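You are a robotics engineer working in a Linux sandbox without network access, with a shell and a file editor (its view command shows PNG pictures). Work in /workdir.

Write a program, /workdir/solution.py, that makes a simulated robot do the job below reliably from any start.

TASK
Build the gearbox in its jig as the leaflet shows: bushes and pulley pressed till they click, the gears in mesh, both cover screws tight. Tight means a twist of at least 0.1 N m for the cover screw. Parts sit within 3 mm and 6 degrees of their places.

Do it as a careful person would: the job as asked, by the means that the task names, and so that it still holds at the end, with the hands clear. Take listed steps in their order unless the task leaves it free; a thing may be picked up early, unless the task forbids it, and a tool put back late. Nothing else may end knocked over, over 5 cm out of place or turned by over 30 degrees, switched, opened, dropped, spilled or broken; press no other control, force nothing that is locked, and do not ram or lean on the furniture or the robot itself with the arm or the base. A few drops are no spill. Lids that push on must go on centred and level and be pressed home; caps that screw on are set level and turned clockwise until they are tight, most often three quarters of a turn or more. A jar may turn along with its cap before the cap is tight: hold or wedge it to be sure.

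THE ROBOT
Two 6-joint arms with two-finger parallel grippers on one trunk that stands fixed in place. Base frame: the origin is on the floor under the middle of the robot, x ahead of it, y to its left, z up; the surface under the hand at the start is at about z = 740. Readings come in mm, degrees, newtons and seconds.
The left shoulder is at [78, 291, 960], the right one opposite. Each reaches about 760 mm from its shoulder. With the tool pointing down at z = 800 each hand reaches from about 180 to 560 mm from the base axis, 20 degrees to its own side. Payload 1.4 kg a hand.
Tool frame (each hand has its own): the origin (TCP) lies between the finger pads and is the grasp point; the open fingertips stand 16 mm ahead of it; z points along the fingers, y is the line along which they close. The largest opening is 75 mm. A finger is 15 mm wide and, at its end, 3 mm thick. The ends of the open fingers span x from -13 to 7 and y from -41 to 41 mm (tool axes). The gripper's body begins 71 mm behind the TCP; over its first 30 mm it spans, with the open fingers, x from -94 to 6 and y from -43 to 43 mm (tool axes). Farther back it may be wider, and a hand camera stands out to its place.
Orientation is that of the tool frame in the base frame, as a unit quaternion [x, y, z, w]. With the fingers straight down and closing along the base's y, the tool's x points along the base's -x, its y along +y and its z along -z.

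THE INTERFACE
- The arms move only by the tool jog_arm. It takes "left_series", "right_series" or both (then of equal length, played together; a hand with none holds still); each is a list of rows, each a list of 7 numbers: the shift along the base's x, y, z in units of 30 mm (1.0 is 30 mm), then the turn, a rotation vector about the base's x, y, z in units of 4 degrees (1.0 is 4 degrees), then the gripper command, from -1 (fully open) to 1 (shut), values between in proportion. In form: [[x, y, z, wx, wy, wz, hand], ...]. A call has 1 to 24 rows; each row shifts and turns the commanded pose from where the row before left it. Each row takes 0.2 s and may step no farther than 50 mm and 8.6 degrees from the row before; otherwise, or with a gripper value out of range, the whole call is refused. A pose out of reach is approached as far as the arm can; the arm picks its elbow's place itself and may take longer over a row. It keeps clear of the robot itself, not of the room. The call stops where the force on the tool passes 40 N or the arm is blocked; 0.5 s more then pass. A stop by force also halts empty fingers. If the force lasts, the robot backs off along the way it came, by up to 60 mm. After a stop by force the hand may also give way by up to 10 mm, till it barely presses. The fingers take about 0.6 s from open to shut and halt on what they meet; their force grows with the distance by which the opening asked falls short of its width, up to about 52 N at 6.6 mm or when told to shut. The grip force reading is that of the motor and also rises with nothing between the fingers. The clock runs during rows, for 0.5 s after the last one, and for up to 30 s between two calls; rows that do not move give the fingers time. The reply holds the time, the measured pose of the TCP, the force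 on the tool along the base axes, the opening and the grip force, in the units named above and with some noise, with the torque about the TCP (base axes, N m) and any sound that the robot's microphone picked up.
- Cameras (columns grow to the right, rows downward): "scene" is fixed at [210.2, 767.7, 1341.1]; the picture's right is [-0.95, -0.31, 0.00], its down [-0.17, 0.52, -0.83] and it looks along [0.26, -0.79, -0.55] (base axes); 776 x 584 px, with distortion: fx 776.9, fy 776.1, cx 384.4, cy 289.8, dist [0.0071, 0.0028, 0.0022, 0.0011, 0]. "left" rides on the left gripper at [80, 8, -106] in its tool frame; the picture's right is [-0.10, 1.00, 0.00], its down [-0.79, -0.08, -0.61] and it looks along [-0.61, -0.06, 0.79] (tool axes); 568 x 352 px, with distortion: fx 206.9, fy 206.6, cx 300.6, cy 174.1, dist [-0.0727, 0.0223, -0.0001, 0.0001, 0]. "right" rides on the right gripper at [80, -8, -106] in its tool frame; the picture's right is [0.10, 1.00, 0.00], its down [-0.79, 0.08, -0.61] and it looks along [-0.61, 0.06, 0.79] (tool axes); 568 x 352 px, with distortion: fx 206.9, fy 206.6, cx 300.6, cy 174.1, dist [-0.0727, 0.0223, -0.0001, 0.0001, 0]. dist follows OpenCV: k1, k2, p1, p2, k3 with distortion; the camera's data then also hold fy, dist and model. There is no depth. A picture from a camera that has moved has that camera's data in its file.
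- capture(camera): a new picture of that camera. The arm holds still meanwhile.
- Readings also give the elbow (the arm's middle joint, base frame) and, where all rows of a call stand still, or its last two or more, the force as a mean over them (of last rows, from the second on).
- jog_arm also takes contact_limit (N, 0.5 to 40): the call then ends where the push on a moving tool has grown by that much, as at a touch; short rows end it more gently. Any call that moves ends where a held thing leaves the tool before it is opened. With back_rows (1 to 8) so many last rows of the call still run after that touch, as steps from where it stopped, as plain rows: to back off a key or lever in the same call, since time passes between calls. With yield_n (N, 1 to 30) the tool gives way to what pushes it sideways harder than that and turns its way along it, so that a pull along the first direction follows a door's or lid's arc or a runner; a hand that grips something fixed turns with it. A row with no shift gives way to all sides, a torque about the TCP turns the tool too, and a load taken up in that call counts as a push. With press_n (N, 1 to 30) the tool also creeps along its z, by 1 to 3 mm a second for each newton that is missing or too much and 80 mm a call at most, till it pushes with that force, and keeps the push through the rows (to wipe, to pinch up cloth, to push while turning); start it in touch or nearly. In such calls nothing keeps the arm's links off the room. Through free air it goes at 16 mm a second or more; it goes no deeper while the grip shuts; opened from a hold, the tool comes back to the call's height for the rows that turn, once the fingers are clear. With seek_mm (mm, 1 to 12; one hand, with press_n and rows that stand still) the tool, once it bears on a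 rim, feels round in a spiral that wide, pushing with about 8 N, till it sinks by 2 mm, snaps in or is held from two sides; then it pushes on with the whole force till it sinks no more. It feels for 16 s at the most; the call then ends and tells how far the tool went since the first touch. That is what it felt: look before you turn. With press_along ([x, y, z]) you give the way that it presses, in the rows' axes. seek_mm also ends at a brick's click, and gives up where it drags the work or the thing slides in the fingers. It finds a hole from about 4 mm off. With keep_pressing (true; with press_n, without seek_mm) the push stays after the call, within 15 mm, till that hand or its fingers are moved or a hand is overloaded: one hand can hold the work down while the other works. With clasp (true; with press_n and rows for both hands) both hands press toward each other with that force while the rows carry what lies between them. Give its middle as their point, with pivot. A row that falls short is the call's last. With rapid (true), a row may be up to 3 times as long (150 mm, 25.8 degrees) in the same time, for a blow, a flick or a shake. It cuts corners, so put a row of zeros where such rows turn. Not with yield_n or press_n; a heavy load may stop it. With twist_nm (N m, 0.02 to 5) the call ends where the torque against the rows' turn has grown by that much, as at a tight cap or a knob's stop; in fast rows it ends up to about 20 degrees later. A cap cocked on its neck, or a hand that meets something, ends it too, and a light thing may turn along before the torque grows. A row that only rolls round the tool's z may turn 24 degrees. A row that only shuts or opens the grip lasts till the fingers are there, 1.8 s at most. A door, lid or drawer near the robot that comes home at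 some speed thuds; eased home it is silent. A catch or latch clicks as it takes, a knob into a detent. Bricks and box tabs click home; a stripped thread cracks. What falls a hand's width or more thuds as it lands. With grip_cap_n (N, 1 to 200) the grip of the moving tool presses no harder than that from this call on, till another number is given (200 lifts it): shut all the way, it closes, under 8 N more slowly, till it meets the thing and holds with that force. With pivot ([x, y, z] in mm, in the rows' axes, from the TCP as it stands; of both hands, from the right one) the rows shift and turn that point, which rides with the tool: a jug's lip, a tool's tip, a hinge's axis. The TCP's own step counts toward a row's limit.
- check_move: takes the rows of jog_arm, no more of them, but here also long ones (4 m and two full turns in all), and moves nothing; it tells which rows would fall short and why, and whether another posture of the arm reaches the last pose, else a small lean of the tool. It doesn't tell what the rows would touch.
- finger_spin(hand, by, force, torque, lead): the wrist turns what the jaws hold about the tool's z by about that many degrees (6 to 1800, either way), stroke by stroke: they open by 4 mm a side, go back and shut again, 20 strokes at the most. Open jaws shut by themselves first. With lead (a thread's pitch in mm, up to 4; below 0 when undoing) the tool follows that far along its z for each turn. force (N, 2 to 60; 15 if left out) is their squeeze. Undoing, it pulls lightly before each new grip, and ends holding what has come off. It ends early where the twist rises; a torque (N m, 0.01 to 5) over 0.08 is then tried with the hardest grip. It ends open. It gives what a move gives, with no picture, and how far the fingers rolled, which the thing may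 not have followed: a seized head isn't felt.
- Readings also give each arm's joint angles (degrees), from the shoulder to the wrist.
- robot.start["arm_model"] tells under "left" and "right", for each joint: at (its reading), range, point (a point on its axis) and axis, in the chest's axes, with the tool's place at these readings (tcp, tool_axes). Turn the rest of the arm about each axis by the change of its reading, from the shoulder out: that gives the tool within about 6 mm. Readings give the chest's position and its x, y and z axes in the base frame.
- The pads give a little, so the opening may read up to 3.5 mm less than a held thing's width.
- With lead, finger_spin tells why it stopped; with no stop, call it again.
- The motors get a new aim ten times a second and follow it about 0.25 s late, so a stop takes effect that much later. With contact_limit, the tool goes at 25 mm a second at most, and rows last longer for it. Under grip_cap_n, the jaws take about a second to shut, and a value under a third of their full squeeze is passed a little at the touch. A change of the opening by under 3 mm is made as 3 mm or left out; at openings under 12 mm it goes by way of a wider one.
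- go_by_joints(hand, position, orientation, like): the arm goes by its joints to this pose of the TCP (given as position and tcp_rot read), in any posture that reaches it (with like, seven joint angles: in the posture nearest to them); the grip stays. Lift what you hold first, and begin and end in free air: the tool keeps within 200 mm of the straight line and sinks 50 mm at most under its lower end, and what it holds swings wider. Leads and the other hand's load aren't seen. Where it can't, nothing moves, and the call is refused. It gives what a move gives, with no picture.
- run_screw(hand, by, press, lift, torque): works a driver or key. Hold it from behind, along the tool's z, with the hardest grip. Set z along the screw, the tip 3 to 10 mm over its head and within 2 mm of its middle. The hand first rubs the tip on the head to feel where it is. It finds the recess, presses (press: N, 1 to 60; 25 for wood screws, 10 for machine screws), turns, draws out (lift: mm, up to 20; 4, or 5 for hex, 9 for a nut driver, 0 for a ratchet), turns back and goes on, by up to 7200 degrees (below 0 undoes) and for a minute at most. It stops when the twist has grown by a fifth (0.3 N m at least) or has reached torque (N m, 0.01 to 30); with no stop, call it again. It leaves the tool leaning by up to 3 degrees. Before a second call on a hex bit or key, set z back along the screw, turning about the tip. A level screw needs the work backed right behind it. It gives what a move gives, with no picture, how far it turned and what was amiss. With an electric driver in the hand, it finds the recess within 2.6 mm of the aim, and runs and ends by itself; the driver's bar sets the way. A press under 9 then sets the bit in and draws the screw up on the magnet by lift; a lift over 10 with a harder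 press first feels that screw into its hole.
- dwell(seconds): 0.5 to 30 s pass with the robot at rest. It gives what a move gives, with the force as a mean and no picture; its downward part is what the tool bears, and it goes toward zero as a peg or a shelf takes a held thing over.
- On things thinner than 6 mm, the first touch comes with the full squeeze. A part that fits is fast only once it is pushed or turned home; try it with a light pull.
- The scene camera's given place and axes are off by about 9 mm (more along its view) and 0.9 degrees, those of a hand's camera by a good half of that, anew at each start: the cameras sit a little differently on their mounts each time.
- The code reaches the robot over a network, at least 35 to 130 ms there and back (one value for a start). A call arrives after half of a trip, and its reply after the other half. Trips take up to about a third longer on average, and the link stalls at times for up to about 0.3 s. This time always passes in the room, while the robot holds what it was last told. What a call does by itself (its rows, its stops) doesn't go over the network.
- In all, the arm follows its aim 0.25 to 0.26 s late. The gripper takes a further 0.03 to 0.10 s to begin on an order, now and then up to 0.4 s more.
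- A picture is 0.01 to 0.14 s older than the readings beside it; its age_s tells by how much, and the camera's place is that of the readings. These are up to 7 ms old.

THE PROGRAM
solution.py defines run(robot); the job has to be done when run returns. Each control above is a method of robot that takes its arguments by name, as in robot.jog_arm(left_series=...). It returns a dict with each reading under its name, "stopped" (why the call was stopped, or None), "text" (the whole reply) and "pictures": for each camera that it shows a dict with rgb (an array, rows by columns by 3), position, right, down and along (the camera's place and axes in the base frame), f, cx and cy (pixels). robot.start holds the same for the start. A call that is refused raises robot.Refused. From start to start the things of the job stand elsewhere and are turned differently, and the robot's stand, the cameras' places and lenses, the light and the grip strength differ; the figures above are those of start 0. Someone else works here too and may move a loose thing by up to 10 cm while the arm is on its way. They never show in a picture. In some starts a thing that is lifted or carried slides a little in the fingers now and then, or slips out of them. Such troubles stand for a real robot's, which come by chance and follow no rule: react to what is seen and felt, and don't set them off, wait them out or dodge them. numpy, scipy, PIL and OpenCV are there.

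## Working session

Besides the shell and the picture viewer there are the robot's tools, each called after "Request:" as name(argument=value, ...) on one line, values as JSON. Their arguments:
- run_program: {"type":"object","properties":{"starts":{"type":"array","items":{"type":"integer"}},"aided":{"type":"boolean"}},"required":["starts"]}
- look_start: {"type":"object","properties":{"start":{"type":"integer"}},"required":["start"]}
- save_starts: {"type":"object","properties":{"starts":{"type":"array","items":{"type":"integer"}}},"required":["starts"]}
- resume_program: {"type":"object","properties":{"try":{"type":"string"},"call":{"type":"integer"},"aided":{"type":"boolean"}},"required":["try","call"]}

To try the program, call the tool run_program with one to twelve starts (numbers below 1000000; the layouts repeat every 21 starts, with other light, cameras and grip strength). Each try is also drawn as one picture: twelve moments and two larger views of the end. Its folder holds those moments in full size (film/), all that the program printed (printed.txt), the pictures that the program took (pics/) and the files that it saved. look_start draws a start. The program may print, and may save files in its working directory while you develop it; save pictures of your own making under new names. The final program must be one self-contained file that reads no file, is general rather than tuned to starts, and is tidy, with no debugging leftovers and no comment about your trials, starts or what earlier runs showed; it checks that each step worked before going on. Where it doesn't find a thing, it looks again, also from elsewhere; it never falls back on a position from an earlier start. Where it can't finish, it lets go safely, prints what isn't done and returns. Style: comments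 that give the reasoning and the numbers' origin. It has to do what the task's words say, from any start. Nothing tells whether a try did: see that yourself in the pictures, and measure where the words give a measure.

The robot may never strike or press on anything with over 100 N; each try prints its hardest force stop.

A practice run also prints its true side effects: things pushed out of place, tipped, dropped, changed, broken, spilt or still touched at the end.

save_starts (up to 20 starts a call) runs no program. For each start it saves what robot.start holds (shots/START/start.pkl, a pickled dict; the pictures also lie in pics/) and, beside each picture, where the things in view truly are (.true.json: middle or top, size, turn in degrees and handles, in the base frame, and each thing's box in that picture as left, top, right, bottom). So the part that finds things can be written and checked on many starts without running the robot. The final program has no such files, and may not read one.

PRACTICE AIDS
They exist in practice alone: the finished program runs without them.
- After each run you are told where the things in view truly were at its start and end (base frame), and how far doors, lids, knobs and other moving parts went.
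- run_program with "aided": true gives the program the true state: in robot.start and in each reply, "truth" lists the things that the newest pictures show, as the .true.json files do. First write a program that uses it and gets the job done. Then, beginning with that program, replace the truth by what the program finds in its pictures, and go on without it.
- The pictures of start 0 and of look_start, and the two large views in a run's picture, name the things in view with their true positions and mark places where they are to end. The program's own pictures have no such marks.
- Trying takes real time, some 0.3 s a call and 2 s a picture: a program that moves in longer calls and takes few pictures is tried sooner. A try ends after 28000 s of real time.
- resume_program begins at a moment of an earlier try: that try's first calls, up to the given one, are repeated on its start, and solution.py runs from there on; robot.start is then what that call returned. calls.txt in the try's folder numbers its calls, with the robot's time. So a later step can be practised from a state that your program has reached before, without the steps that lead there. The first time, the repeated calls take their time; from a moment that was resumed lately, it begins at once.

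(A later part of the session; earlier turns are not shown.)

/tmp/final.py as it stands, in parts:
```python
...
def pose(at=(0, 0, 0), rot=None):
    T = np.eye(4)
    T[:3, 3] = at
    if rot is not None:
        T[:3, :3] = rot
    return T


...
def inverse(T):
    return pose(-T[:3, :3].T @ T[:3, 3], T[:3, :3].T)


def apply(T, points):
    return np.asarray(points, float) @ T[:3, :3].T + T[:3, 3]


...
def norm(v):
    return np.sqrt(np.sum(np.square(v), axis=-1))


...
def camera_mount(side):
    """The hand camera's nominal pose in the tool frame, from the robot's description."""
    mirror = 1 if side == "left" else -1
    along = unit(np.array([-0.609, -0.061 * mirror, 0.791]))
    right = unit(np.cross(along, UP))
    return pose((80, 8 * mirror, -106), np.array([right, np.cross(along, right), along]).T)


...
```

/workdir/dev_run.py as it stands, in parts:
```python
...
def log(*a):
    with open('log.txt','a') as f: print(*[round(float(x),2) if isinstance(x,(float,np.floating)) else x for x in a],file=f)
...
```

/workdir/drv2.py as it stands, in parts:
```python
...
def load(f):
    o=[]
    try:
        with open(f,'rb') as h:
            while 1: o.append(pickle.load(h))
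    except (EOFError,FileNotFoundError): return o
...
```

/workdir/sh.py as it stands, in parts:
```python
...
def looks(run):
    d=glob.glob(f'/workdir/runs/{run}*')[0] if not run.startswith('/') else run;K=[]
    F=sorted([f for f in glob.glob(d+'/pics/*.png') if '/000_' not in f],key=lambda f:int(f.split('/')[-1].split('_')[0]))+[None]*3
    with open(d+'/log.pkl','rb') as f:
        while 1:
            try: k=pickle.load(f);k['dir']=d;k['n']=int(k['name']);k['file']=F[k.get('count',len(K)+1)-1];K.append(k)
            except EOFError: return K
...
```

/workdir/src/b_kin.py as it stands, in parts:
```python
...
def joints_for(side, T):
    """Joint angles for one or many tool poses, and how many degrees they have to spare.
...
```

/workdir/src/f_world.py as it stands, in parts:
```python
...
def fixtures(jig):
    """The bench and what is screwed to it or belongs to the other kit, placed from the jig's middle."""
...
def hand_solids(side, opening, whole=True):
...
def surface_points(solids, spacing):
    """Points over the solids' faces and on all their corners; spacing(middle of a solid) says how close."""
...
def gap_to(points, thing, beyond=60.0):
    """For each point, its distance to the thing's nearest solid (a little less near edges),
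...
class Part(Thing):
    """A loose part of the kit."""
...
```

```bash
cd /workdir; f() { grep -vE "^(hover|back out)" runs/035_start$1/log.txt | grep -B$3 -A$4 -m1 -E "$2" | cut -c1-170; echo ------; }; f 16 "^FAILED the hand" 9 10; f 16 "^LOST the bush" 5 22; f 20 "^FAILED the hand" 8 8; f 10 "^FAILED the hand" 8 3
```

```text
  screw true [ 356. -132.  742.] tilt 90 yaw 165.0 | err [2.1 1.6 1.7] lean 85.0
early bush [717.  -55.6 740. ] True
===== bush r y19 p45 at[711. -58. 762.] room8.9 least1.7 -> r y40 p45 at[394.  19. 762.] room12.7 least0.3 #47 t81 cpu13
locate bush 0.61 [ 0.4  0.1  0.   0.  -0.  -0. ] 369
look right 232 250 [-4.7 -1.9 -0.7 -0.2  0.2 -0.3] True 232
locate bush 0.9 [-0.5 -0.5 -0.3  0.   0.  -0. ] 232
look right 232 329 [-1.9 -1.   1.2  0.1 -0.1  0.1] False 232
locate bush 0.92 [-0.1  0.1  0.1 -0.  -0.   0. ] 232
at grasp [-0.6 -0.3 -4.5  0.   0.1 -0.1]
FAILED the hand does not get to the bush #58 t105 cpu14
look right 279 329 [-2.3 -0.9  1.1  0.  -0.1  0.1] False 279
early screw [685.5  35.6 742.2] True
===== screw r y31 p45 at[669.  25. 756.] room6.2 least1.5 -> r y59 p45 at[400.  23. 756.] room6.2 least0.3 #60 t107 cpu42
look right 230 249 [ 0.5  1.3 -1.1 -0.   0.   0.1] False 230
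locate screw 0.51 [ 0.5 -0.4  0.1 -0.   0.  -0.3] 230
look right 283 357 [ 0.5 -1.4  0.4  0.  -0.1 -0.1] False 283
hidden screw
hidden screw
at grasp [ 0.9 -0.6 -0.5  0.1 -0.   0. ]
opening 3.1 4.8
------
entry [-15.7   0.    3.1   0.    0.    0. ]
look right 391 451 [-6.9 -1.5 -3.1  0.1 -0.3 -0.4] True 391
locate bush 0.94 [ 2.3  1.2  1.4 -0.  -0.   0. ] 391
look right 0 316 [0. 0. 0. 0. 0. 0.] True 6
locate bush 0.0 [-2.3 -1.2 -1.4  0.   0.  -0. ] 0
LOST the bush is no longer where it was #187 t310 cpu53
look right 0 299 [0. 0. 0. 0. 0. 0.] True 6
look right 448 473 [ 1.1 -1.  -0.6 -0.1  0.  -0. ] False 448
found again bush [718.7 -55.2 740. ] true [703. -63. 747.] tilt 0 yaw -114.0 | err [ 0.1 -0.2 -0. ] lean 0.0
===== bush r y34 p45 at[712. -59. 762.] room1.6 least9.5 -> r y0 p45 at[598. -84. 774.] room5.9 least0.2 #195 t324 cpu56
locate bush 0.59 [ 0.1  0.  -0.   0.  -0.  -0. ] 429
entry [0. 0. 8. 0. 0. 0.]
look right 177 181 [-7.4  0.9 -1.5  0.2  0.1  0.1] True 177
look right 362 387 [-10.8  -3.5  -0.1   0.1   0.1   0.3] True 362
hidden bush
look right 0 281 [0. 0. 0. 0. 0. 0.] True 17
locate bush 0.0 [0. 0. 0. 0. 0. 0.] 0
LOST the bush is no longer where it was #204 t339 cpu57
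look right 0 283 [0. 0. 0. 0. 0. 0.] True 22
look right 437 462 [ 0.8 -1.1 -1.1 -0.   0.1 -0. ] False 437
found again bush [717.7 -55.2 740. ] true [703. -63. 747.] tilt 0 yaw -114.0 | err [-0.1 -0.2  0. ] lean 0.0
===== bush r y49 p50 at[713. -61. 762.] room2.9 least8.9 -> r y0 p50 at[597. -84. 774.] room4.8 least0.3 #211 t350 cpu59
locate bush 0.57 [ 0.2 -0.1  0.   0.  -0.  -0. ] 424
entry [-15.7   0.    3.1   0.    0.    0. ]
look right 260 343 [ 1.9 -0.4  1.3  0.1 -0.1 -0.2] False 260
look right 0 166 [0. 0. 0. 0. 0. 0.] True 2
locate bush 0.0 [0. 0. 0. 0. 0. 0.] 0
LOST the bush is no longer where it was #219 t365 cpu60
------
locate blue gear 0.82 [ 0.1 -0.1 -0.1  0.   0.   0. ] 197
entry [-5.7  9.8 11.3  0.   0.   0. ]
look right 202 220 [ 2.7  0.9  5.2  0.3 -0.4 -0.1] True 202
look right 343 431 [-3.6 -1.3  0.4  0.2  0.1  0. ] True 343
locate blue gear 0.84 [-0.6 -0.1  0.3 -0.  -0.   0. ] 343
look right 405 517 [-3.7 -0.8  0.3 -0.1  0.3 -0.4] True 405
locate blue gear 0.72 [ 0.6 -0.3 -0.2 -0.   0.  -0. ] 405
at grasp [-1.4 -1.5 -4.5 -0.2  0.6 -0.1]
FAILED the hand does not get to the blue gear #425 t656 cpu60
look right 349 542 [-1.6 -0.7  0.6  0.   0.1 -0.2] False 349
===== blue gear r y11 p45 at[676. -78. 764.] room4.0 least6.8 -> r y20 p45 at[579. -41. 799.] room6.7 least0.3 #427 t659 cpu61
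locate blue gear 0.85 [-0.   0.1  0.  -0.   0.  -0. ] 197
entry [-5.7  9.8 11.3  0.   0.   0. ]
look right 0 314 [0. 0. 0. 0. 0. 0.] True 2
look right 338 419 [-4.2 -1.4  0.2  0.2  0.1  0. ] True 338
locate blue gear 0.82 [-0.7  0.1  0.3  0.  -0.  -0. ] 338
look right 443 521 [-2.2 -0.6  0.5  0.   0.  -0.2] False 443
------
===== pinion r y16 p35 at[ 686. -185.  768.] room17.3 least0.8 -> r y9 p35 at[ 590. -117.  794.] room5.9 least0.3 #383 t550 cpu48
look right 0 63 [0. 0. 0. 0. 0. 0.] False 14
locate pinion 0.78 [ 0.2 -0.1  0.1 -0.  -0.   0. ] 0
look right 194 265 [-4.2 -1.2 -0.   0.   0.4 -0.1] True 194
locate pinion 0.7 [-3.2 -1.5 -0.7  0.   0.   0. ] 194
look right 379 429 [-4.9 -1.5 -0.1  0.2  0.1  0.3] True 379
locate pinion 0.77 [ 1.5  1.7  0.1 -0.  -0.  -0. ] 379
at grasp [-2.3 -0.1 -4.3 -0.   0.6 -0.2]
FAILED the hand does not get to the pinion #396 t566 cpu49
look right 345 382 [-5.4 -1.9 -0.1  0.2  0.1  0.3] True 345
===== pinion r y36 p40 at[ 684. -187.  767.] room9.5 least0.6 -> r y9 p40 at[ 590. -118.  794.] room5.9 least0.2 #398 t569 cpu50
locate pinion 0.82 [-0.4 -1.  -0.4  0.  -0.  -0. ] 124
------
```

```bash
cd /workdir; cat sh2.py | head -40; python3 - <<'EOF'
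import pickle
f=open('runs/035_start16/log.pkl','rb');o=[]
while True:
    try: r=pickle.load(f);o.append(r['name'])
    except EOFError: break
print(o[:75])
EOF
```

```text
"""sh2.py RUN:call ... [-w W] [-c cols] [-l 0/1]"""
import sys; from sh import *
a=sys.argv[1:];o={'-w':200,'-c':2,'-l':1}
while a[-2:-1] and a[-2] in o: o[a[-2]]=int(a[-1]);a=a[:-2]
ims=[]
for x in a:
    r,n=x.split(':');K=looks(r);k=min(K,key=lambda k:abs(k['n']-int(n)));ims.append(overlay(k,o['-w'],1300/o['-c']/o['-w'],lines=o['-l']))
mont(ims,o['-c'])
['3', '5', '7', '9', '11', '13', '15', '18', '20', '22', '24', '26', '28', '30', '32', '34', '36', '38', '41', '43', '45', '47', '49', '51', '53', '59', '63', '65', '67', '70', '72', '74', '76', '85', '87', '89', '91', '94', '96', '99', '101', '110', '112', '114', '119', '121', '123', '125', '137', '148', '150', '152', '159', '161', '163', '165', '180', '182', '185', '187', '188', '193', '195', '197', '199', '202', '204', '205', '209', '211', '213', '216', '219', '220', '226']
```

```bash
cd /workdir; python3 sh2.py 035_start16:185 035_start16:187 035_start16:202 035_start16:204 -w 560 -c 2
```

```text
(no output)
```

View /workdir/v/a.png

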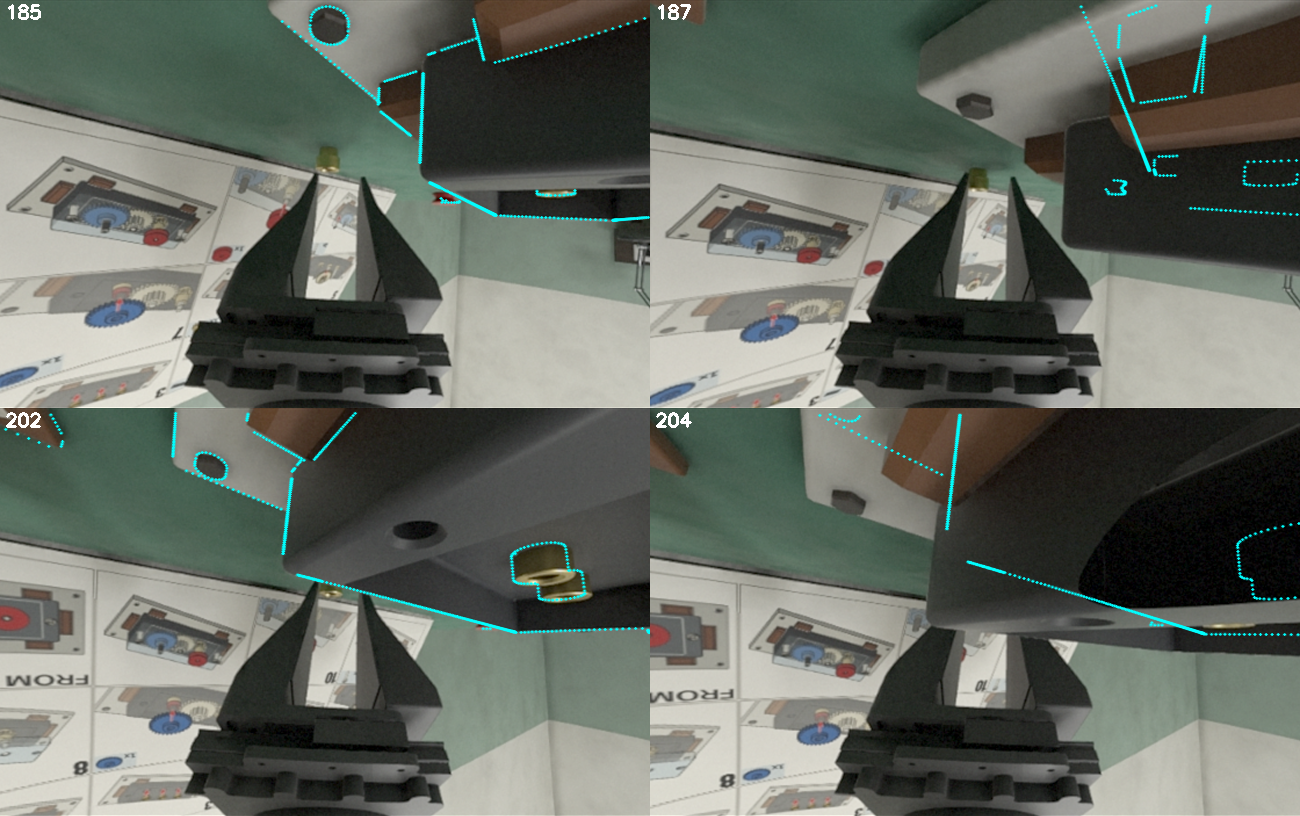

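```bash
cd /workdir; sed -n 1,74p src/h_cell.py; sed -n 90,125p src/h_cell.py; grep -n "def hand_solids" -A28 src/*.py | cut -d- -f3- ; python3 sh2.py 035_start10:389 035_start10:397 035_start16:53 035_start16:59 -w 560 -c 2
```

```text
from e_vision import *
from g_arm import *
# ---------------------------------------------------------------- the workplace: looking and travelling

ROOMY = 12.0            # mm: at full speed the arm strays up to 8 mm from its way
TIGHT = 6.0             # mm: it comes to rest within 4 mm of its aim
WIDE = 26.0             # mm: enough to swing the joints any way for a start
# Straight ways out of a tight place: up, up aslant, and nearly level.
ESCAPES = np.vstack([UP] + [unit(circle(np.radians(np.arange(0, 360, 30))) + rise * UP) for rise in (1, 0.2)])


class Space:
    """The room among some things for an arm whose hand has this opening and carries some points (in the tool frame)."""

    def __init__(self, arm, opening, things, carried=np.zeros((0, 3))):
        self.arm, self.things = arm, things
        points, extra = hand_skin(arm.side, round(opening))
        # The forearm counts as seven balls of 48 mm radius.
        self.points, self.extra = np.vstack([points, carried]), np.r_[extra, np.zeros(len(carried)), np.full(7, 48.0)]
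        self.middles = np.array([apply(thing.T, thing.middle) for thing in things])

    def room(self, T):
        """The least distance to any of the things with the tool at T, counted up to 30 mm."""
        joints = forward(self.arm.side, joints_for(self.arm.side, T)[0])[1]
        points = np.vstack([apply(T, self.points), np.linspace(joints[2], joints[3], 6), joints[4:5]])
        least = 30.0
        for thing, apart in zip(self.things, cdist(self.middles, points) - self.extra):
            near = apart < thing.reach + least
            if near.any():
                least = min(least, (gap_to(points[near], thing, self.extra[near] + least) - self.extra[near]).min())
        return least

    def way_out(self, T, wanted=ROOMY):
        """The nearest pose with the wanted room that lies straight away from T past no tighter place, or None."""
        here, ways = self.room(T), list(ESCAPES)
        if here > wanted:
            return T
        for length in range(8, 150, 8):
            rooms = [self.room(end) if self.arm.calibration.joints_for(end)[1] > 1 else -np.inf
                     for end in (shifted(T, length * way) for way in ways)]
            if max(rooms, default=0) > max(wanted, ROOMY):
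                return shifted(T, length * ways[np.argmax(rooms)])
            ways = [way for way, room in zip(ways, rooms) if room > min(here - 0.5, 4)]
        return None

    def route(self, T, origin=None):
        """Joint angles along a clear way to T from where the arm is, or from the pose `origin`; or None. The joints
        move in step, and in the middle of the way the shoulder lifts and the elbow folds as far as is needed."""
        calibration = self.arm.calibration
        start, goal = self.arm.joints if origin is None else calibration.joints_for(origin)[0], calibration.joints_for(T)[0]
        tool = lambda joints: calibration.tool(joints, self.arm.play)
        ends = [max(self.room(tool(joints)), 3) - 1.5 for joints in (start, goal)]
        share = np.linspace(0, 1, 41)
        for lift, fold, steep in ((0, 0, 1), (4, 0, 2), (8, 2, 2), (14, 5, 2), (14, 5, 5), (22, 10, 3), (22, 10, 7), (22, 30, 5),
                                  (32, 20, 4), (32, 20, 9), (32, 0, 9), (45, 40, 9), (26, 26, 9), (26, 38, 12)):
            arch = np.minimum(1, steep * np.sin(np.pi * share))[:, None] * [0, -lift, fold, 0, 0, 0]
            onward = np.clip(0.5 + (share - 0.5) * (1 + 0.05 * (steep - 1)), 0, 1)
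            path = start + onward[:, None] * (goal - start) + arch
            poses = np.array([tool(joints) for joints in path])
            steps = np.array([step_between(a, b) for a, b in zip(poses, poses[1:])])
            gone = np.r_[0, np.cumsum(np.maximum(norm(steps[:, :3]), 4.5 * norm(steps[:, 3:])) + 1e-6)]
            along = lambda mm: np.array([np.interp(mm, gone, column) for column in path.T]).T
            checks = np.arange(8, gone[-1], 12)
            # Near both ends the arm is slow and needs less room. Higher up, the trunk leaves more of it.
            needs = np.minimum(ROOMY, np.minimum(ends[0] + checks / 5, ends[1] + (gone[-1] - checks) / 5))
            if (off_trunk(poses) > -15 - (poses[:, 2, 3] - TABLE) / 5).all() \
                    and all(spare_at(joints) > 0 and self.room(tool(joints)) > need for joints, need in zip(along(checks), needs)):
                return along(eased(gone[-1] / 32) * gone[-1])
        return None


class Cell:
    """Both arms and all that is known to stand on the bench."""

    @property
    def jig(self):
        return self.fixtures["jig"].at

    def obstacles(self, *but):
        return [thing for thing in self.things + self.keep_off if thing not in but]

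    def scene(self, view):
        """All that a hand camera's new view may show, with its own hand where it belongs in the picture."""
        arm = self.arms[view.side]
        tool = view.T @ inverse(arm.calibration.mount)
        if arm.held:
            arm.held.T = tool @ arm.held_at
        view.hands = [Thing("hand", hand_solids(arm.side, arm.opening, False), tool), self.body(self.arms[OTHER[view.side]])]
        return self.things + view.hands

    def picture(self, camera):
        return View(self.robot.capture(camera=camera)["pictures"][camera], camera)

    def look(self, arm):
        """Take a picture, find the camera's true pose from it and improve the arm's calibration."""
        view = self.picture(arm.side)
        prior, spread = arm.calibration.expect(arm.joints, arm.play)
        view.joints, view.play, view.matched = arm.joints, arm.play, 0
        doubt = np.sqrt(np.diag(spread))
        doubt = doubt[3:].max() + doubt[:3].max() / 4                   # degrees, for things 230 mm away
        # Where the landmarks are not close to where they should be, they are sought more widely.
        for wide in (True,) if doubt > 1.2 else (False, True):
            view.T = prior.copy()
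            if not arm.calibration.sightings:
                seen_at = Chart(self.jig[:2] - 220, self.jig[:2] + 220).plate(view)
                view.T = shifted(view.T, np.r_[self.jig[:2] - seen_at, 0])
            elif wide:
                swing_view(view, self.landmarks, self.scene(view), np.clip(2.2 * doubt, 2.8, 9))
            stiffness, pull, matched, expected = fit_view(view, self.landmarks, lambda: self.scene(view), prior,
                                                          spread + 8 * wide * Calibration.SCATTER, 12 if wide else 4)
src/f_world.py:86:def hand_solids(side, opening, whole=True):
    mount = camera_mount(side)
    camera = apply(mount, list(itertools.product((-14, 14), (-14, 14), (-28, -0.5))))
    in_view = finger_solids(opening) + [
        box((-94, 8), (-45, 45), (-101, -66), UNKNOWN),
        box((-84, 9), (-opening / 2 - 26, opening / 2 + 26), (-74, -56), UNKNOWN)]
    behind = [Round(-195, -101, 33, UNKNOWN, at=(-44, 0)), Block(camera, UNKNOWN),
              box((-12, 80), (mount[1, 3] - 8, mount[1, 3] + 8), (-150, -118), UNKNOWN)]
    return in_view + behind if whole else in_view


def surface_points(solids, spacing):
    """Points over the solids' faces and on all their corners; spacing(middle of a solid) says how close."""
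    points = []
    for solid in solids:
        step, some = spacing(solid.middle), []
        for a, b, c in solid.corners[ConvexHull(solid.corners).simplices]:
            n = int(np.ceil(max(norm(a - b), norm(b - c), norm(a - c)) / step))
            i, j = np.triu_indices(n + 1)
            some.append(a + np.outer(i, b - a) / n + np.outer(n - j, c - a) / n)
        some = np.vstack([solid.corners, *some])
        first = np.unique(np.rint(some / (0.8 * step)), axis=0, return_index=True)[1]
        points += [some[first], solid.corners[:8 if len(solid.corners) <= 16 else 0]]
    return np.vstack(points)


@functools.cache
def hand_skin(side, opening):
    """Points on a hand, each with the extra room that it needs: none at the fingertips, whose place is known best."""
```

View /workdir/v/a.png

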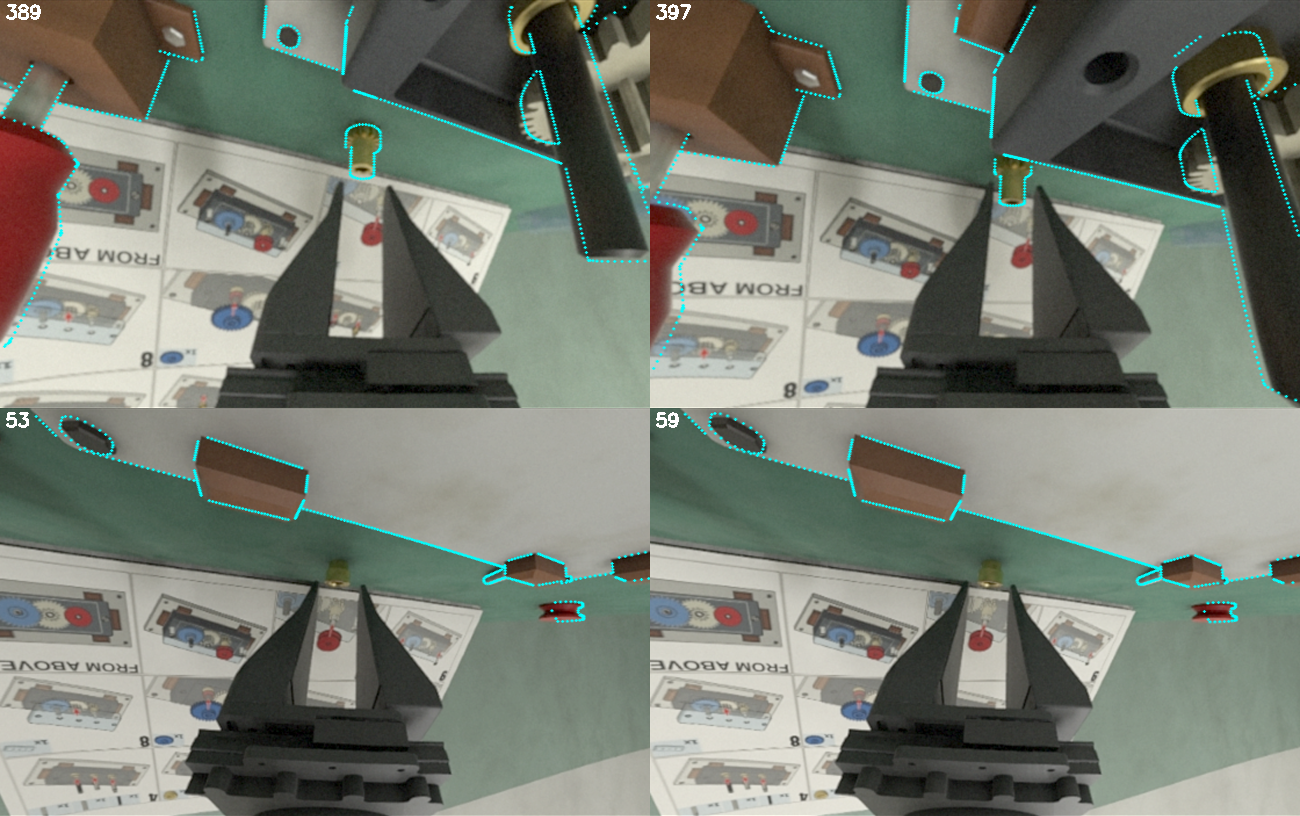

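```bash
cd /workdir; sed -n 1,40p sh.py; sed -n 112,148p src/f_world.py; grep -n "def camera_mount" -A10 src/*.py
```

```text
"""sh.py RUNDIRPREFIX call,call,.. [w] [lines] [cols] : the looks nearest to these calls, with the model's outline -> v/a.png"""
import sys,glob,pickle; sys.path.insert(0,'/workdir/src')
from l_job import *
from PIL import Image
def looks(run):
    d=glob.glob(f'/workdir/runs/{run}*')[0] if not run.startswith('/') else run;K=[]
    F=sorted([f for f in glob.glob(d+'/pics/*.png') if '/000_' not in f],key=lambda f:int(f.split('/')[-1].split('_')[0]))+[None]*3
    with open(d+'/log.pkl','rb') as f:
        while 1:
            try: k=pickle.load(f);k['dir']=d;k['n']=int(k['name']);k['file']=F[k.get('count',len(K)+1)-1];K.append(k)
            except EOFError: return K
def mk(k):
    p=dict(k['pic']);p['rgb']=np.array(Image.open(k['file']).convert('RGB'));v=View(p,k['side']);v.T=k['T'].copy()
    v.hands=[Thing('h',hand_solids(k['side'],k['opening'],False),v.T@inverse(k['mount']))];return v
def overlay(k,w=200,s=3.2,centre=None,lines=True,gamma=.65):
    v=mk(k);parts=[Part(n,T) for n,T in k['parts']];fx=list(fixtures(k['jig'][:2]).values())
    c=v.project(apply(v.hands[0].T,(0,0,14)) if centre is None else centre)[0] if w<560 else np.array([284,176])
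    h=w*.7 if w<560 else 352;off=c-[w/2,h/2]
    im=cv2.warpAffine((255*(v.rgb/255.)**gamma).astype(np.uint8),np.array([[s,0,(.5-off[0])*s-.5],[0,s,(.5-off[1])*s-.5]]),(int(w*s),int(h*s)),flags=cv2.INTER_CUBIC)
    if lines:
        e=Edges(v,parts+fx[1:4],parts+fx+v.hands,2.5)
        for p in (e.pixels-off+.5)*s-.5: cv2.circle(im,tuple(np.rint(p*16).astype(int)),14,(0,255,255),-1,16,4)
    cv2.putText(im,k['name'],(5,18),0,.6,(255,255,255),2)
    return im
def mont(ims,cols,f='/workdir/v/a.png'):
    ims=ims+[ims[0]*0]*(-len(ims)%cols);Image.fromarray(np.vstack([np.hstack(ims[i:i+cols]) for i in range(0,len(ims),cols)])).save(f)
if __name__=='__main__':
    K=looks(sys.argv[1]);w=float(sys.argv[3]) if len(sys.argv)>3 else 200;cols=int(sys.argv[5]) if len(sys.argv)>5 else 2
    mont([overlay(min(K,key=lambda k:abs(k['n']-n)),w,1300/cols/w,lines=len(sys.argv)<5 or sys.argv[4]=='1') for n in eval('['+sys.argv[2]+']')],cols)
@functools.cache
def hand_skin(side, opening):
    """Points on a hand, each with the extra room that it needs: none at the fingertips, whose place is known best."""
    points = surface_points(hand_solids(side, opening), lambda middle: 4 if middle[2] > -20 else 8 if middle[2] > -55 else 14)
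    return points, np.interp(points[:, 2], (-70, -10), (5, 0))


def gap_to(points, thing, beyond=60.0):
    """For each point, its distance to the thing's nearest solid (a little less near edges),
    or `beyond` where it is farther than that."""
    gap = np.zeros(len(points)) + beyond
    local = apply(inverse(thing.T), points)
    close = np.flatnonzero(np.maximum(thing.low - local, local - thing.high).max(1) < beyond)
    if len(close):
        local = local[close]
        gap[close] = np.min([gap[close]] + [(local @ s.planes[:, :3].T + s.planes[:, 3]).max(1) for s in thing.solids], axis=0)
    return gap


def lying(x, y, yaw):
    """A screw's pose on the bench, its tip at x, y. It rests on tip and head, so it rises by 5 degrees."""
    return pose((x, y, TABLE + 2.2), turn((0, 0, yaw)) @ turn((0, 85, 0)))


class Part(Thing):
    """A loose part of the kit."""

    def __init__(self, name, T):
        super().__init__(name, SHAPES[name](), T)
        self.skin = surface_points(self.solids, lambda middle: 6 if self.reach > 20 else 4)
        self.oblong = name in ("case", "cover", "screw")
        self.lift = RACK[name][1] + 13 if name in RACK else 20      # how far it must rise to be free
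        self.attempts = []                                          # the arm and the tool's pose of each grasp that led nowhere

    @property
    def centre(self):
        return apply(self.T, self.middle)
src/f_world.py:68:def camera_mount(side):
src/f_world.py-69-    """The hand camera's nominal pose in the tool frame, from the robot's description."""
src/f_world.py-70-    mirror = 1 if side == "left" else -1
src/f_world.py-71-    along = unit(np.array([-0.609, -0.061 * mirror, 0.791]))
src/f_world.py-72-    right = unit(np.cross(along, UP))
src/f_world.py-73-    return pose((80, 8 * mirror, -106), np.array([right, np.cross(along, right), along]).T)
src/f_world.py-74-
src/f_world.py-75-
src/f_world.py-76-def finger_solids(opening, material=UNKNOWN):
src/f_world.py-77-    solids = []
src/f_world.py-78-    for sign in (-1, 1):
```

```bash
cd /workdir; cat > camclear.py <<'EOF'
from sh import *
import sys
# for each look: nearest obstacle points in the camera frame
def pts(k):
    fx=fixtures(k['jig'][:2]);parts=[Part(n,T) for n,T in k['parts'] if n!=k['held']]
    out=[]
    for t in parts+[fx[n] for n in fx if n in('jig','rack','holder')]:
        if norm(apply(t.T,t.middle)-k['T'][:3,3])>t.reach+70: continue
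        key=t.name
        if key not in C: C[key]=surface_points(t.solids,lambda m:2.0)
        p=apply(inverse(k['T'])@t.T,C[key]);p=p[norm(p)<70]
        if len(p): out.append((t.name,p))
    return out
C={}
for run in sys.argv[1:]:
    for k in looks(run):
        best=None
        for name,p in pts(k):
            d=norm(np.maximum(np.abs(p-[0,0,-14])-14,0));i=d.argmin()
            if best is None or d[i]<best[0]: best=d[i],name,p[i]
        if best and best[0]<13: print(run,k['n'],k['side'],'gap %.1f'%best[0],best[1],best[2].round(0),'bench',round(k['T'][2,3]-740))
EOF
python3 camclear.py $(for s in 2 7 20 8 13 9 11 16 17 3 10 15; do echo 035_start$s/; done) | head -70; sed -n 1,12p src/f_world.py
```

```text
from c_shapes import *
# ---------------------------------------------------------------- the kit, the bench and the hands

def sheet(x, y0, y1):
    """A leaflet on its stand, with its foot at x. It is 297 mm high and leans back by 27 degrees."""
    return Block([(x + dx, y, z) for y in (y0, y1) for dx, z in ((0, 0), (135, 265), (193, 0))], UNKNOWN)


def fixtures(jig):
    """The bench and what is screwed to it or belongs to the other kit, placed from the jig's middle."""
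    plate = [box((-47.7, 47.7), (-94.8, 94.8), (0, 10), WHITE, 1.4)]
    for a in (-1, 1):Traceback (most recent call last):
  File "/workdir/camclear.py", line 16, in <module>
    for k in looks(run):
             ~~~~~^^^^^
  File "/workdir/sh.py", line 8, in looks
    with open(d+'/log.pkl','rb') as f:
         ~~~~^^^^^^^^^^^^^^^^^^^
NotADirectoryError: [Errno 20] Not a directory: '/workdir/runs/035_start2/log.txt/log.pkl'
```

```bash
cd /workdir; sed -i "s|d=glob.glob(f'/workdir/runs/{run}\*')\[0\] if|d=(glob.glob(f'/workdir/runs/{run}') or glob.glob(f'/workdir/runs/{run}*'))[0] if|" sh.py; python3 camclear.py $(for s in 2 7 20 8 13 9 11 16 17 3 10 15; do echo 035_start$s; done) | head -70
```

```text
035_start2 76 right gap 12.2 black shaft [-10. -26. -16.] bench 95
035_start13 87 right gap 12.6 case [ 14. -25.   5.] bench 63
035_start13 429 right gap 12.1 rack [ 15. -26.   2.] bench 44
035_start9 60 right gap 12.1 jig [ -8. -26.   3.] bench 42
035_start16 70 right gap 11.1 jig [  4. -25.   1.] bench 35
035_start16 187 right gap 7.1 holder [-20. -17. -12.] bench 46
035_start16 188 right gap 7.1 holder [-20. -17. -12.] bench 46
035_start16 202 right gap 8.8 case [ 21. -14.   6.] bench 52
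035_start16 204 right gap 2.4 case [ 16. -10.   1.] bench 47
035_start16 205 right gap 2.4 case [ 16. -10.   1.] bench 47
035_start16 287 right gap 8.5 jig [ 18. -19.   5.] bench 29
035_start17 162 right gap 10.1 cream gear [ 22. -20. -30.] bench 28
035_start17 165 right gap 6.6 cream gear [ 20. -12. -29.] bench 20
035_start17 172 right gap 9.9 cream gear [-23. -17. -28.] bench 40
035_start17 180 right gap 11.7 cream gear [-23. -22. -28.] bench 46
035_start17 344 right gap 7.6 case [  3. -21.   3.] bench 57
035_start10 95 right gap 12.5 driver [-26. -15. -29.] bench 94
035_start10 585 right gap 9.6 driver [-24. -14. -28.] bench 108
035_start10 608 right gap 11.7 driver [-25. -18. -27.] bench 113
035_start15 60 left gap 11.7 jig [-18. -25.   2.] bench 36
035_start15 64 left gap 6.2 jig [-18. -19.   2.] bench 30
```

```bash
cd /workdir; cat > camclear2.py <<'EOF'
from sh import *
import sys
for x in sys.argv[1:]:
    run,ns=x.split(':')
    for k in looks(run):
        if str(k['n']) not in ns.split(','): continue
        tool=k['T']@inverse(k['mount']);fx=fixtures(k['jig'][:2]);things=[Part(n,T) for n,T in k['parts']]+list(fx.values())
        print(run,k['n'],'tool',(tool[:3,3]-k['jig']).round(1),'cam',(k['T'][:3,3]-k['jig']).round(1),'mount',k['mount'][:3,3].round(1))
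        out=[]
        for i,s in enumerate(hand_solids(k['side'],k['opening'])):
            p=apply(tool,surface_points([s],lambda m:3))
            g,t=min(((gap_to(p,t).min(),t.name) for t in things))
            if g<22: out.append('%d:%s %.0f'%(i,t,g))
        print('    ',out)
EOF
python3 camclear2.py 035_start16:51,53,59,185,187,202,204,216,219 035_start10:387,389,391,397 035_start20:416,418,420,426 035_start17:162,165 035_start15:64; sed -n 76,86p src/f_world.py; sed -n 45,60p runs/035_start16/calls.txt
```

```text
035_start16 51 tool [103.   -5.6  42.7] cam [-18.4 -53.1  61.4] mount [  78.3   -3.4 -105.8]
     ['0:leaflet -8', '1:leaflet -7', '2:leaflet 9', '4:leaflet -0', '5:leaflet 1', '6:leaflet 18']
035_start16 53 tool [102.4  -5.6  28.4] cam [-18.8 -53.4  48.2] mount [  78.4   -3.4 -105.9]
     ['0:leaflet -14', '1:leaflet -13', '2:leaflet 3', '3:leaflet 17', '4:leaflet -6', '5:leaflet -5', '6:leaflet 11', '11:jig 15']
035_start16 59 tool [104.2  -6.6  27.9] cam [-17.1 -54.6  47.1] mount [  78.4   -3.4 -105.9]
     ['0:leaflet -16', '1:leaflet -14', '2:leaflet 1', '3:leaflet 15', '4:leaflet -8', '5:leaflet -6', '6:leaflet 10', '9:leaflet 21', '11:jig 14']
035_start16 185 tool [ 95.9 -12.4  33.4] cam [  12.7 -114.6   43.5] mount [  78.5   -3.2 -106.2]
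     ['0:leaflet -7', '1:leaflet -5', '2:leaflet 10', '3:leaflet 22', '4:leaflet 11', '5:leaflet 12', '7:case 20', '11:holder 16', '12:driver 16']
035_start16 187 tool [115.4  -7.4  41.6] cam [  32.8 -110.4   46.5] mount [  78.5   -3.2 -106.2]
     ['0:leaflet -21', '1:leaflet -19', '2:leaflet -4', '3:leaflet 8', '4:leaflet -3', '5:leaflet -1', '6:leaflet 17', '8:leaflet 19', '9:leaflet 17', '11:holder 1', '12:driver 11']
035_start16 202 tool [ 87.3 -13.7  26.5] cam [-17.8 -89.7  51.8] mount [  78.6   -3.2 -106.2]
     ['0:leaflet -3', '1:leaflet -1', '2:leaflet 12', '4:leaflet 11', '5:bench 12', '6:case 19', '7:case 15', '11:case 12']
035_start16 204 tool [106.1  -8.5  26.6] cam [ -0.3 -84.1  46.7] mount [  78.6   -3.2 -106.2]
     ['0:leaflet -19', '1:leaflet -18', '2:leaflet -3', '3:leaflet 10', '4:leaflet -6', '5:leaflet -5', '6:leaflet 11', '8:leaflet 16', '9:leaflet 13', '11:case 6', '12:case 18']
035_start16 216 tool [96.7 -5.7 48.5] cam [  13.4 -108.2   53.2] mount [  78.6   -3.2 -106.1]
     ['0:leaflet -1', '1:leaflet 1', '2:leaflet 16', '4:leaflet 17', '5:leaflet 19', '11:holder 15', '12:driver 18']
035_start16 219 tool [117.   -5.8  61.7] cam [  34.1 -108.6   65.1] mount [  78.6   -3.2 -106.1]
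     ['0:leaflet -13', '1:leaflet -11', '2:leaflet 4', '3:leaflet 16', '4:leaflet 5', '5:leaflet 6', '11:driver 8', '12:driver 14']
035_start10 387 tool [ 95.2 -20.4  88.1] cam [-23.8 -16.9 106.2] mount [ 75.5 -16.1 -92.5]
     ['4:leaflet 17', '5:leaflet 19']
035_start10 389 tool [ 86.2 -37.8  49.4] cam [-19.1 -86.2  82.4] mount [ 75.4 -16.1 -92.5]
     ['0:pinion 8', '1:pinion 8', '2:leaflet 22', '4:pinion 8', '5:pinion 8']
035_start10 391 tool [ 79.6 -40.4  26.5] cam [-25.  -89.1  61.1] mount [ 75.5 -16.1 -92.5]
     ['0:pinion 3', '1:pinion 4', '2:pinion 14', '4:pinion 4', '5:pinion 5', '6:pinion 14', '7:case 17', '8:black shaft 15', '9:black shaft 20', '11:case 20']
035_start10 397 tool [ 85.4 -38.   31.7] cam [-19.7 -87.9  63. ] mount [ 75.4 -16.1 -92.6]
     ['0:leaflet 3', '1:leaflet 4', '2:pinion 14', '4:pinion 5', '5:pinion 5', '6:pinion 14', '7:case 21', '8:black shaft 19', '11:case 21']
035_start20 418 tool [ 85.2 -71.3  43.4] cam [ -44.5 -102.1   64.4] mount [  80.8   -3.4 -108. ]
     ['0:leaflet 9', '1:leaflet 11', '2:driver 19', '3:driver 14', '4:blue gear 12', '5:blue gear 12', '8:driver 9', '9:driver 13', '11:case 22']
035_start20 420 tool [ 86.2 -71.3  30. ] cam [ -43.7 -101.3   51.1] mount [  80.8   -3.4 -108. ]
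     ['0:leaflet 2', '1:leaflet 4', '2:blue gear 19', '3:driver 12', '4:blue gear 5', '5:blue gear 5', '6:blue gear 18', '7:case 18', '8:driver 9', '9:driver 10', '11:case 19']
035_start20 426 tool [ 90.8 -70.1  29. ] cam [ -39.3 -100.8   47. ] mount [  80.8   -3.4 -108. ]
     ['0:leaflet -2', '1:leaflet -1', '2:leaflet 15', '3:driver 12', '4:leaflet 3', '5:leaflet 4', '6:blue gear 16', '7:case 19', '8:driver 9', '9:driver 10', '11:pulley 18']
035_start17 162 tool [-122.9 -270.1   28.8] cam [-181.6 -153.5   27.5] mount [ 84.8  -7.4 -99. ]
     ['0:other kit 4', '1:other kit 4', '2:other kit 9', '3:other kit 13', '4:bush 4', '5:bush 4', '6:bush 17', '7:short shaft 11', '8:other kit 9', '9:other kit 7', '11:cream gear 13']
035_start17 165 tool [-122.  -269.8   21.1] cam [-180.4 -153.    19.9] mount [ 84.8  -7.4 -99. ]
     ['0:bush -0', '1:bush -0', '2:other kit 9', '3:other kit 16', '4:bush -0', '5:bush -0', '6:bush 13', '7:short shaft 12', '8:other kit 5', '9:short shaft 7', '11:cream gear 7', '12:stepped shaft 20']
035_start15 64 tool [90.6 50.9 16.7] cam [-23.6 109.   29.9] mount [ 81.6   6.6 -99.4]
     ['0:pulley -0', '1:pulley -0', '2:pulley 8', '3:jig 19', '4:leaflet -10', '5:leaflet -9', '6:leaflet 6', '7:leaflet 20', '11:jig 11']
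def finger_solids(opening, material=UNKNOWN):
    solids = []
    for sign in (-1, 1):
        rings = [[(x, sign * (opening / 2 + y), z) for x, y in zip((front, front, back, back), faces)]
                 for z, front, back, *faces in FINGER]
        solids += [Block(a + b, material) for a, b in zip(rings, rings[1:])]
    return solids


@functools.cache
def hand_solids(side, opening, whole=True):
45 75.5 s capture
46 81.4 s jog_arm
47 81.5 s capture
48 90.3 s jog_arm
49 90.5 s capture
50 96.0 s jog_arm
51 96.1 s capture
52 97.9 s jog_arm
53 98.1 s capture
54 99.6 s jog_arm
55 100.8 s jog_arm
56 102.5 s jog_arm
57 103.5 s jog_arm
58 105.2 s jog_arm
59 105.3 s capture
60 107.2 s jog_arm
```

```bash
cd /workdir; cat src/b_kin.py | sed -n 1,63p; cat > jj.py <<'EOF'
from sh import *
import sys,json
from scipy.spatial.transform import Rotation
np.set_printoptions(precision=1,suppress=True,linewidth=200)
for x in sys.argv[1:]:
    run,ns=x.split(':')
    for k in looks(run):
        if str(k['n']) not in ns.split(','): continue
        p=k['pic'];C=pose(p['position'],np.array([p['right'],p['down'],p['along']]).T);T=C@inverse(camera_mount(k['side']))
        j,spare=joints_for(k['side'],T);print(run,k['n'],'read',T[:3,3],'joints',j,'spare %.1f'%spare,'true-read',(k['T']@inverse(k['mount']))[:3,3]-T[:3,3]-k['jig']+[590,{16:-60,10:-110,20:-10}[int(run.split('start')[1])],740])
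EOF
python3 jj.py 035_start16:49,51,53,59,63,65,67,70 035_start10:387,389,391,397,400,402,404 035_start20:416,418,420,426
```

```text
from a_base import *
# ---------------------------------------------------------------- kinematics

# Link lengths and limits as robot.start["arm_model"] gives them. Joint angles are counted so that
# both arms share one formula: swing, shoulder, elbow, wrist pitch, wrist side tilt, roll.
BASES = {"left": np.array([60.1, 300.0, 960.0]), "right": np.array([60.1, -300.0, 960.0])}
SHOULDER_OUT, UPPER_ARM, WRIST_LINK = 20.0, 264.0, 74.0
FOREARM, FOREARM_BEND = np.hypot(245.0, 60.0), np.arctan2(60.0, 245.0)
WRIST_IN_TOOL = np.array([-44.0, 0.0, -166.3])
LOWEST = np.array([-148.0, -88.0, 2.0, -88.0, -88.0, -118.0])
HIGHEST = np.array([148.0, 118.0, 175.0, 88.0, 88.0, 118.0])


def forward(side, joints):
    """The tool's pose, and a point on and the direction of each joint's axis."""
    swing, shoulder, elbow, pitch, tilt, roll = joints
    plane = turn((0, 0, swing))
    out, across = plane[:, 0], plane[:, 1]
    points = [BASES[side], BASES[side] + SHOULDER_OUT * out]
    for length, from_up in ((UPPER_ARM, np.radians(shoulder)),
                            (FOREARM, np.radians(shoulder + elbow) - FOREARM_BEND),
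                            (WRIST_LINK, np.radians(shoulder + elbow + pitch))):
        points.append(points[-1] + length * (np.sin(from_up) * out + np.cos(from_up) * UP))
    wrist = plane @ turn((0, shoulder + elbow + pitch - 180, 0))
    R = wrist @ turn((tilt, 0, 0)) @ turn((0, 0, roll)) @ np.diag([-1.0, 1.0, -1.0])
    axes = [UP, across, across, across, wrist[:, 0], -R[:, 2]]
    return pose(points[-1] - R @ WRIST_IN_TOOL, R), np.array(points + points[-1:]), np.array(axes)


def off_trunk(T):
    """How many mm tool poses keep wrist and camera ahead of where check_move reports the robot's own body."""
    return T[..., 0, 3] + np.minimum(T[..., 0, :3] @ WRIST_IN_TOOL - 235, T[..., 0, :3] @ (80, 0, -120) - 185)


def joints_for(side, T):
    """Joint angles for one or many tool poses, and how many degrees they have to spare.

    The last two axes meet in the arm's plane, so the solution is closed. A pose beyond the
    stretched arm gets a negative spare, as does one beyond a joint's stop or too near the trunk."""
    R = T[..., :3, :3]
    wrist = T[..., :3, 3] + R @ WRIST_IN_TOOL - BASES[side]
    swing = np.arctan2(wrist[..., 1], wrist[..., 0])
    out, across = np.stack([np.cos(swing), np.sin(swing), 0 * swing], -1), np.stack([-np.sin(swing), np.cos(swing), 0 * swing], -1)
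    z = R[..., 2]
    tilt = np.arcsin(np.clip(np.sum(z * across, -1), -1, 1))
    from_up = np.arctan2(np.sum(z * out, -1), z[..., 2]) % (2 * np.pi)
    roll = np.arctan2(-np.sum(R[..., 0] * across, -1), np.sum(R[..., 1] * across, -1))
    a = norm(wrist[..., :2]) - SHOULDER_OUT - WRIST_LINK * np.sin(from_up)
    b = wrist[..., 2] - WRIST_LINK * np.cos(from_up)
    cosine = (a * a + b * b - UPPER_ARM ** 2 - FOREARM ** 2) / (2 * UPPER_ARM * FOREARM)
    bend = np.arccos(np.clip(cosine, -1, 1))
    shoulder = np.arctan2(a, b) - np.arctan2(FOREARM * np.sin(bend), UPPER_ARM + FOREARM * np.cos(bend))
    elbow = bend + FOREARM_BEND
    joints = np.degrees(np.stack([swing, shoulder, elbow, from_up - shoulder - elbow, tilt, roll], -1))
    spare = np.minimum(joints - LOWEST, HIGHEST - joints).min(-1)
    # Near full stretch a degree of bend is worth little reach, so count 1.5 mm of reach as a degree.
    return joints, np.minimum(spare, np.minimum(UPPER_ARM + FOREARM - np.hypot(a, b), off_trunk(T)) / 1.5)


def spare_at(joints):
    """Degrees to spare at these joint angles; the elbow counts from the stretched arm."""
    span = np.sqrt(UPPER_ARM ** 2 + FOREARM ** 2 + 2 * UPPER_ARM * FOREARM * np.cos(np.radians(joints[2]) - FOREARM_BEND))
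    return min(np.minimum(joints - LOWEST, HIGHEST - joints).min(), (UPPER_ARM + FOREARM - span) / 1.5)
035_start16 49 read [604.4 -97.8 839.2] joints [ 30.5  63.2  49.3  53.6 -23.  112.2] spare 5.8 true-read [ 0.7 -8.2 -2.8]
035_start16 51 read [699.9 -62.6 798.9] joints [19.7 77.1 33.8 19.4  2.6  0.1] spare 5.2 true-read [ -6.9  -3.  -16.3]
035_start16 53 read [698.1 -63.5 784.3] joints [19.7 78.2 34.6 18.   2.6 -0.1] spare 5.7 true-read [ -5.7  -2.2 -15.8]
035_start16 59 read [700.6 -61.5 784.9] joints [19.8 79.1 32.8 18.4  2.6  0.2] spare 4.7 true-read [ -6.4  -5.1 -17. ]
035_start16 63 read [659.2  24.7 822.9] joints [27.8 69.9 45.1 11.8  2.8 -0.3] spare 12.8 true-read [ -0.   -6.2 -18.8]
035_start16 65 read [658.3  22.8 794.1] joints [27.2 76.5 35.9 18.1  5.5  2.6] spare 6.4 true-read [ -4.   -4.8 -17.1]
035_start16 67 read [656.6  22.3 775.8] joints [27.2 78.2 36.4 16.5  5.4  2.6] spare 6.7 true-read [ -3.9  -5.2 -16.6]
035_start16 70 read [658.4  23.3 773.1] joints [27.2 78.4 37.1 14.8  5.4  2.6] spare 7.1 true-read [ -3.8  -5.4 -16.5]
035_start10 387 read [ 687.  -125.6  849.1] joints [ 18.2  64.4  45.8  24.5 -16.7 -23.9] spare 13.4 true-read [ -1.8  -4.8 -21. ]
035_start10 389 read [ 682.6 -142.4  810.5] joints [13.5 68.3 44.4 25.4  3.   0.8] spare 12.2 true-read [ -6.5  -5.4 -21. ]
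035_start10 391 read [ 676.7 -145.2  785.9] joints [13.3 69.  48.  22.1  3.2  0.8] spare 15.3 true-read [ -7.1  -5.2 -19.4]
035_start10 397 read [ 683.3 -142.6  792.7] joints [13.3 69.3 46.8 21.6  3.6  0.9] spare 14.2 true-read [ -7.9  -5.3 -21. ]
035_start10 400 read [ 677.8 -128.1  845.4] joints [15.5 58.7 58.8 14.2 -1.3 -6. ] spare 26.2 true-read [ -0.6  -7.2 -23.6]
035_start10 402 read [ 679.6 -145.2  812.5] joints [10.7 64.5 53.4 18.  17.6 18.7] spare 20.4 true-read [ -2.1  -4.1 -21.8]
035_start10 404 read [ 678.3 -146.7  795.6] joints [10.5 65.6 55.2 15.2 17.9 18.6] spare 22.2 true-read [ -2.3  -3.4 -20.9]
035_start20 418 read [684.3 -81.3 778.9] joints [20.3 82.3 23.3 32.5 -5.6 -6.8] spare 1.2 true-read [-9.1  0.   4.4]
035_start20 420 read [685.2 -81.  765.7] joints [20.3 84.2 22.5 31.4 -5.6 -6.8] spare 1.0 true-read [-9.1 -0.3  4.3]
035_start20 426 read [688.5 -79.9 764.6] joints [20.2 83.1 25.7 28.  -5.5 -6.9] spare 1.9 true-read [-7.7 -0.2  4.5]
```

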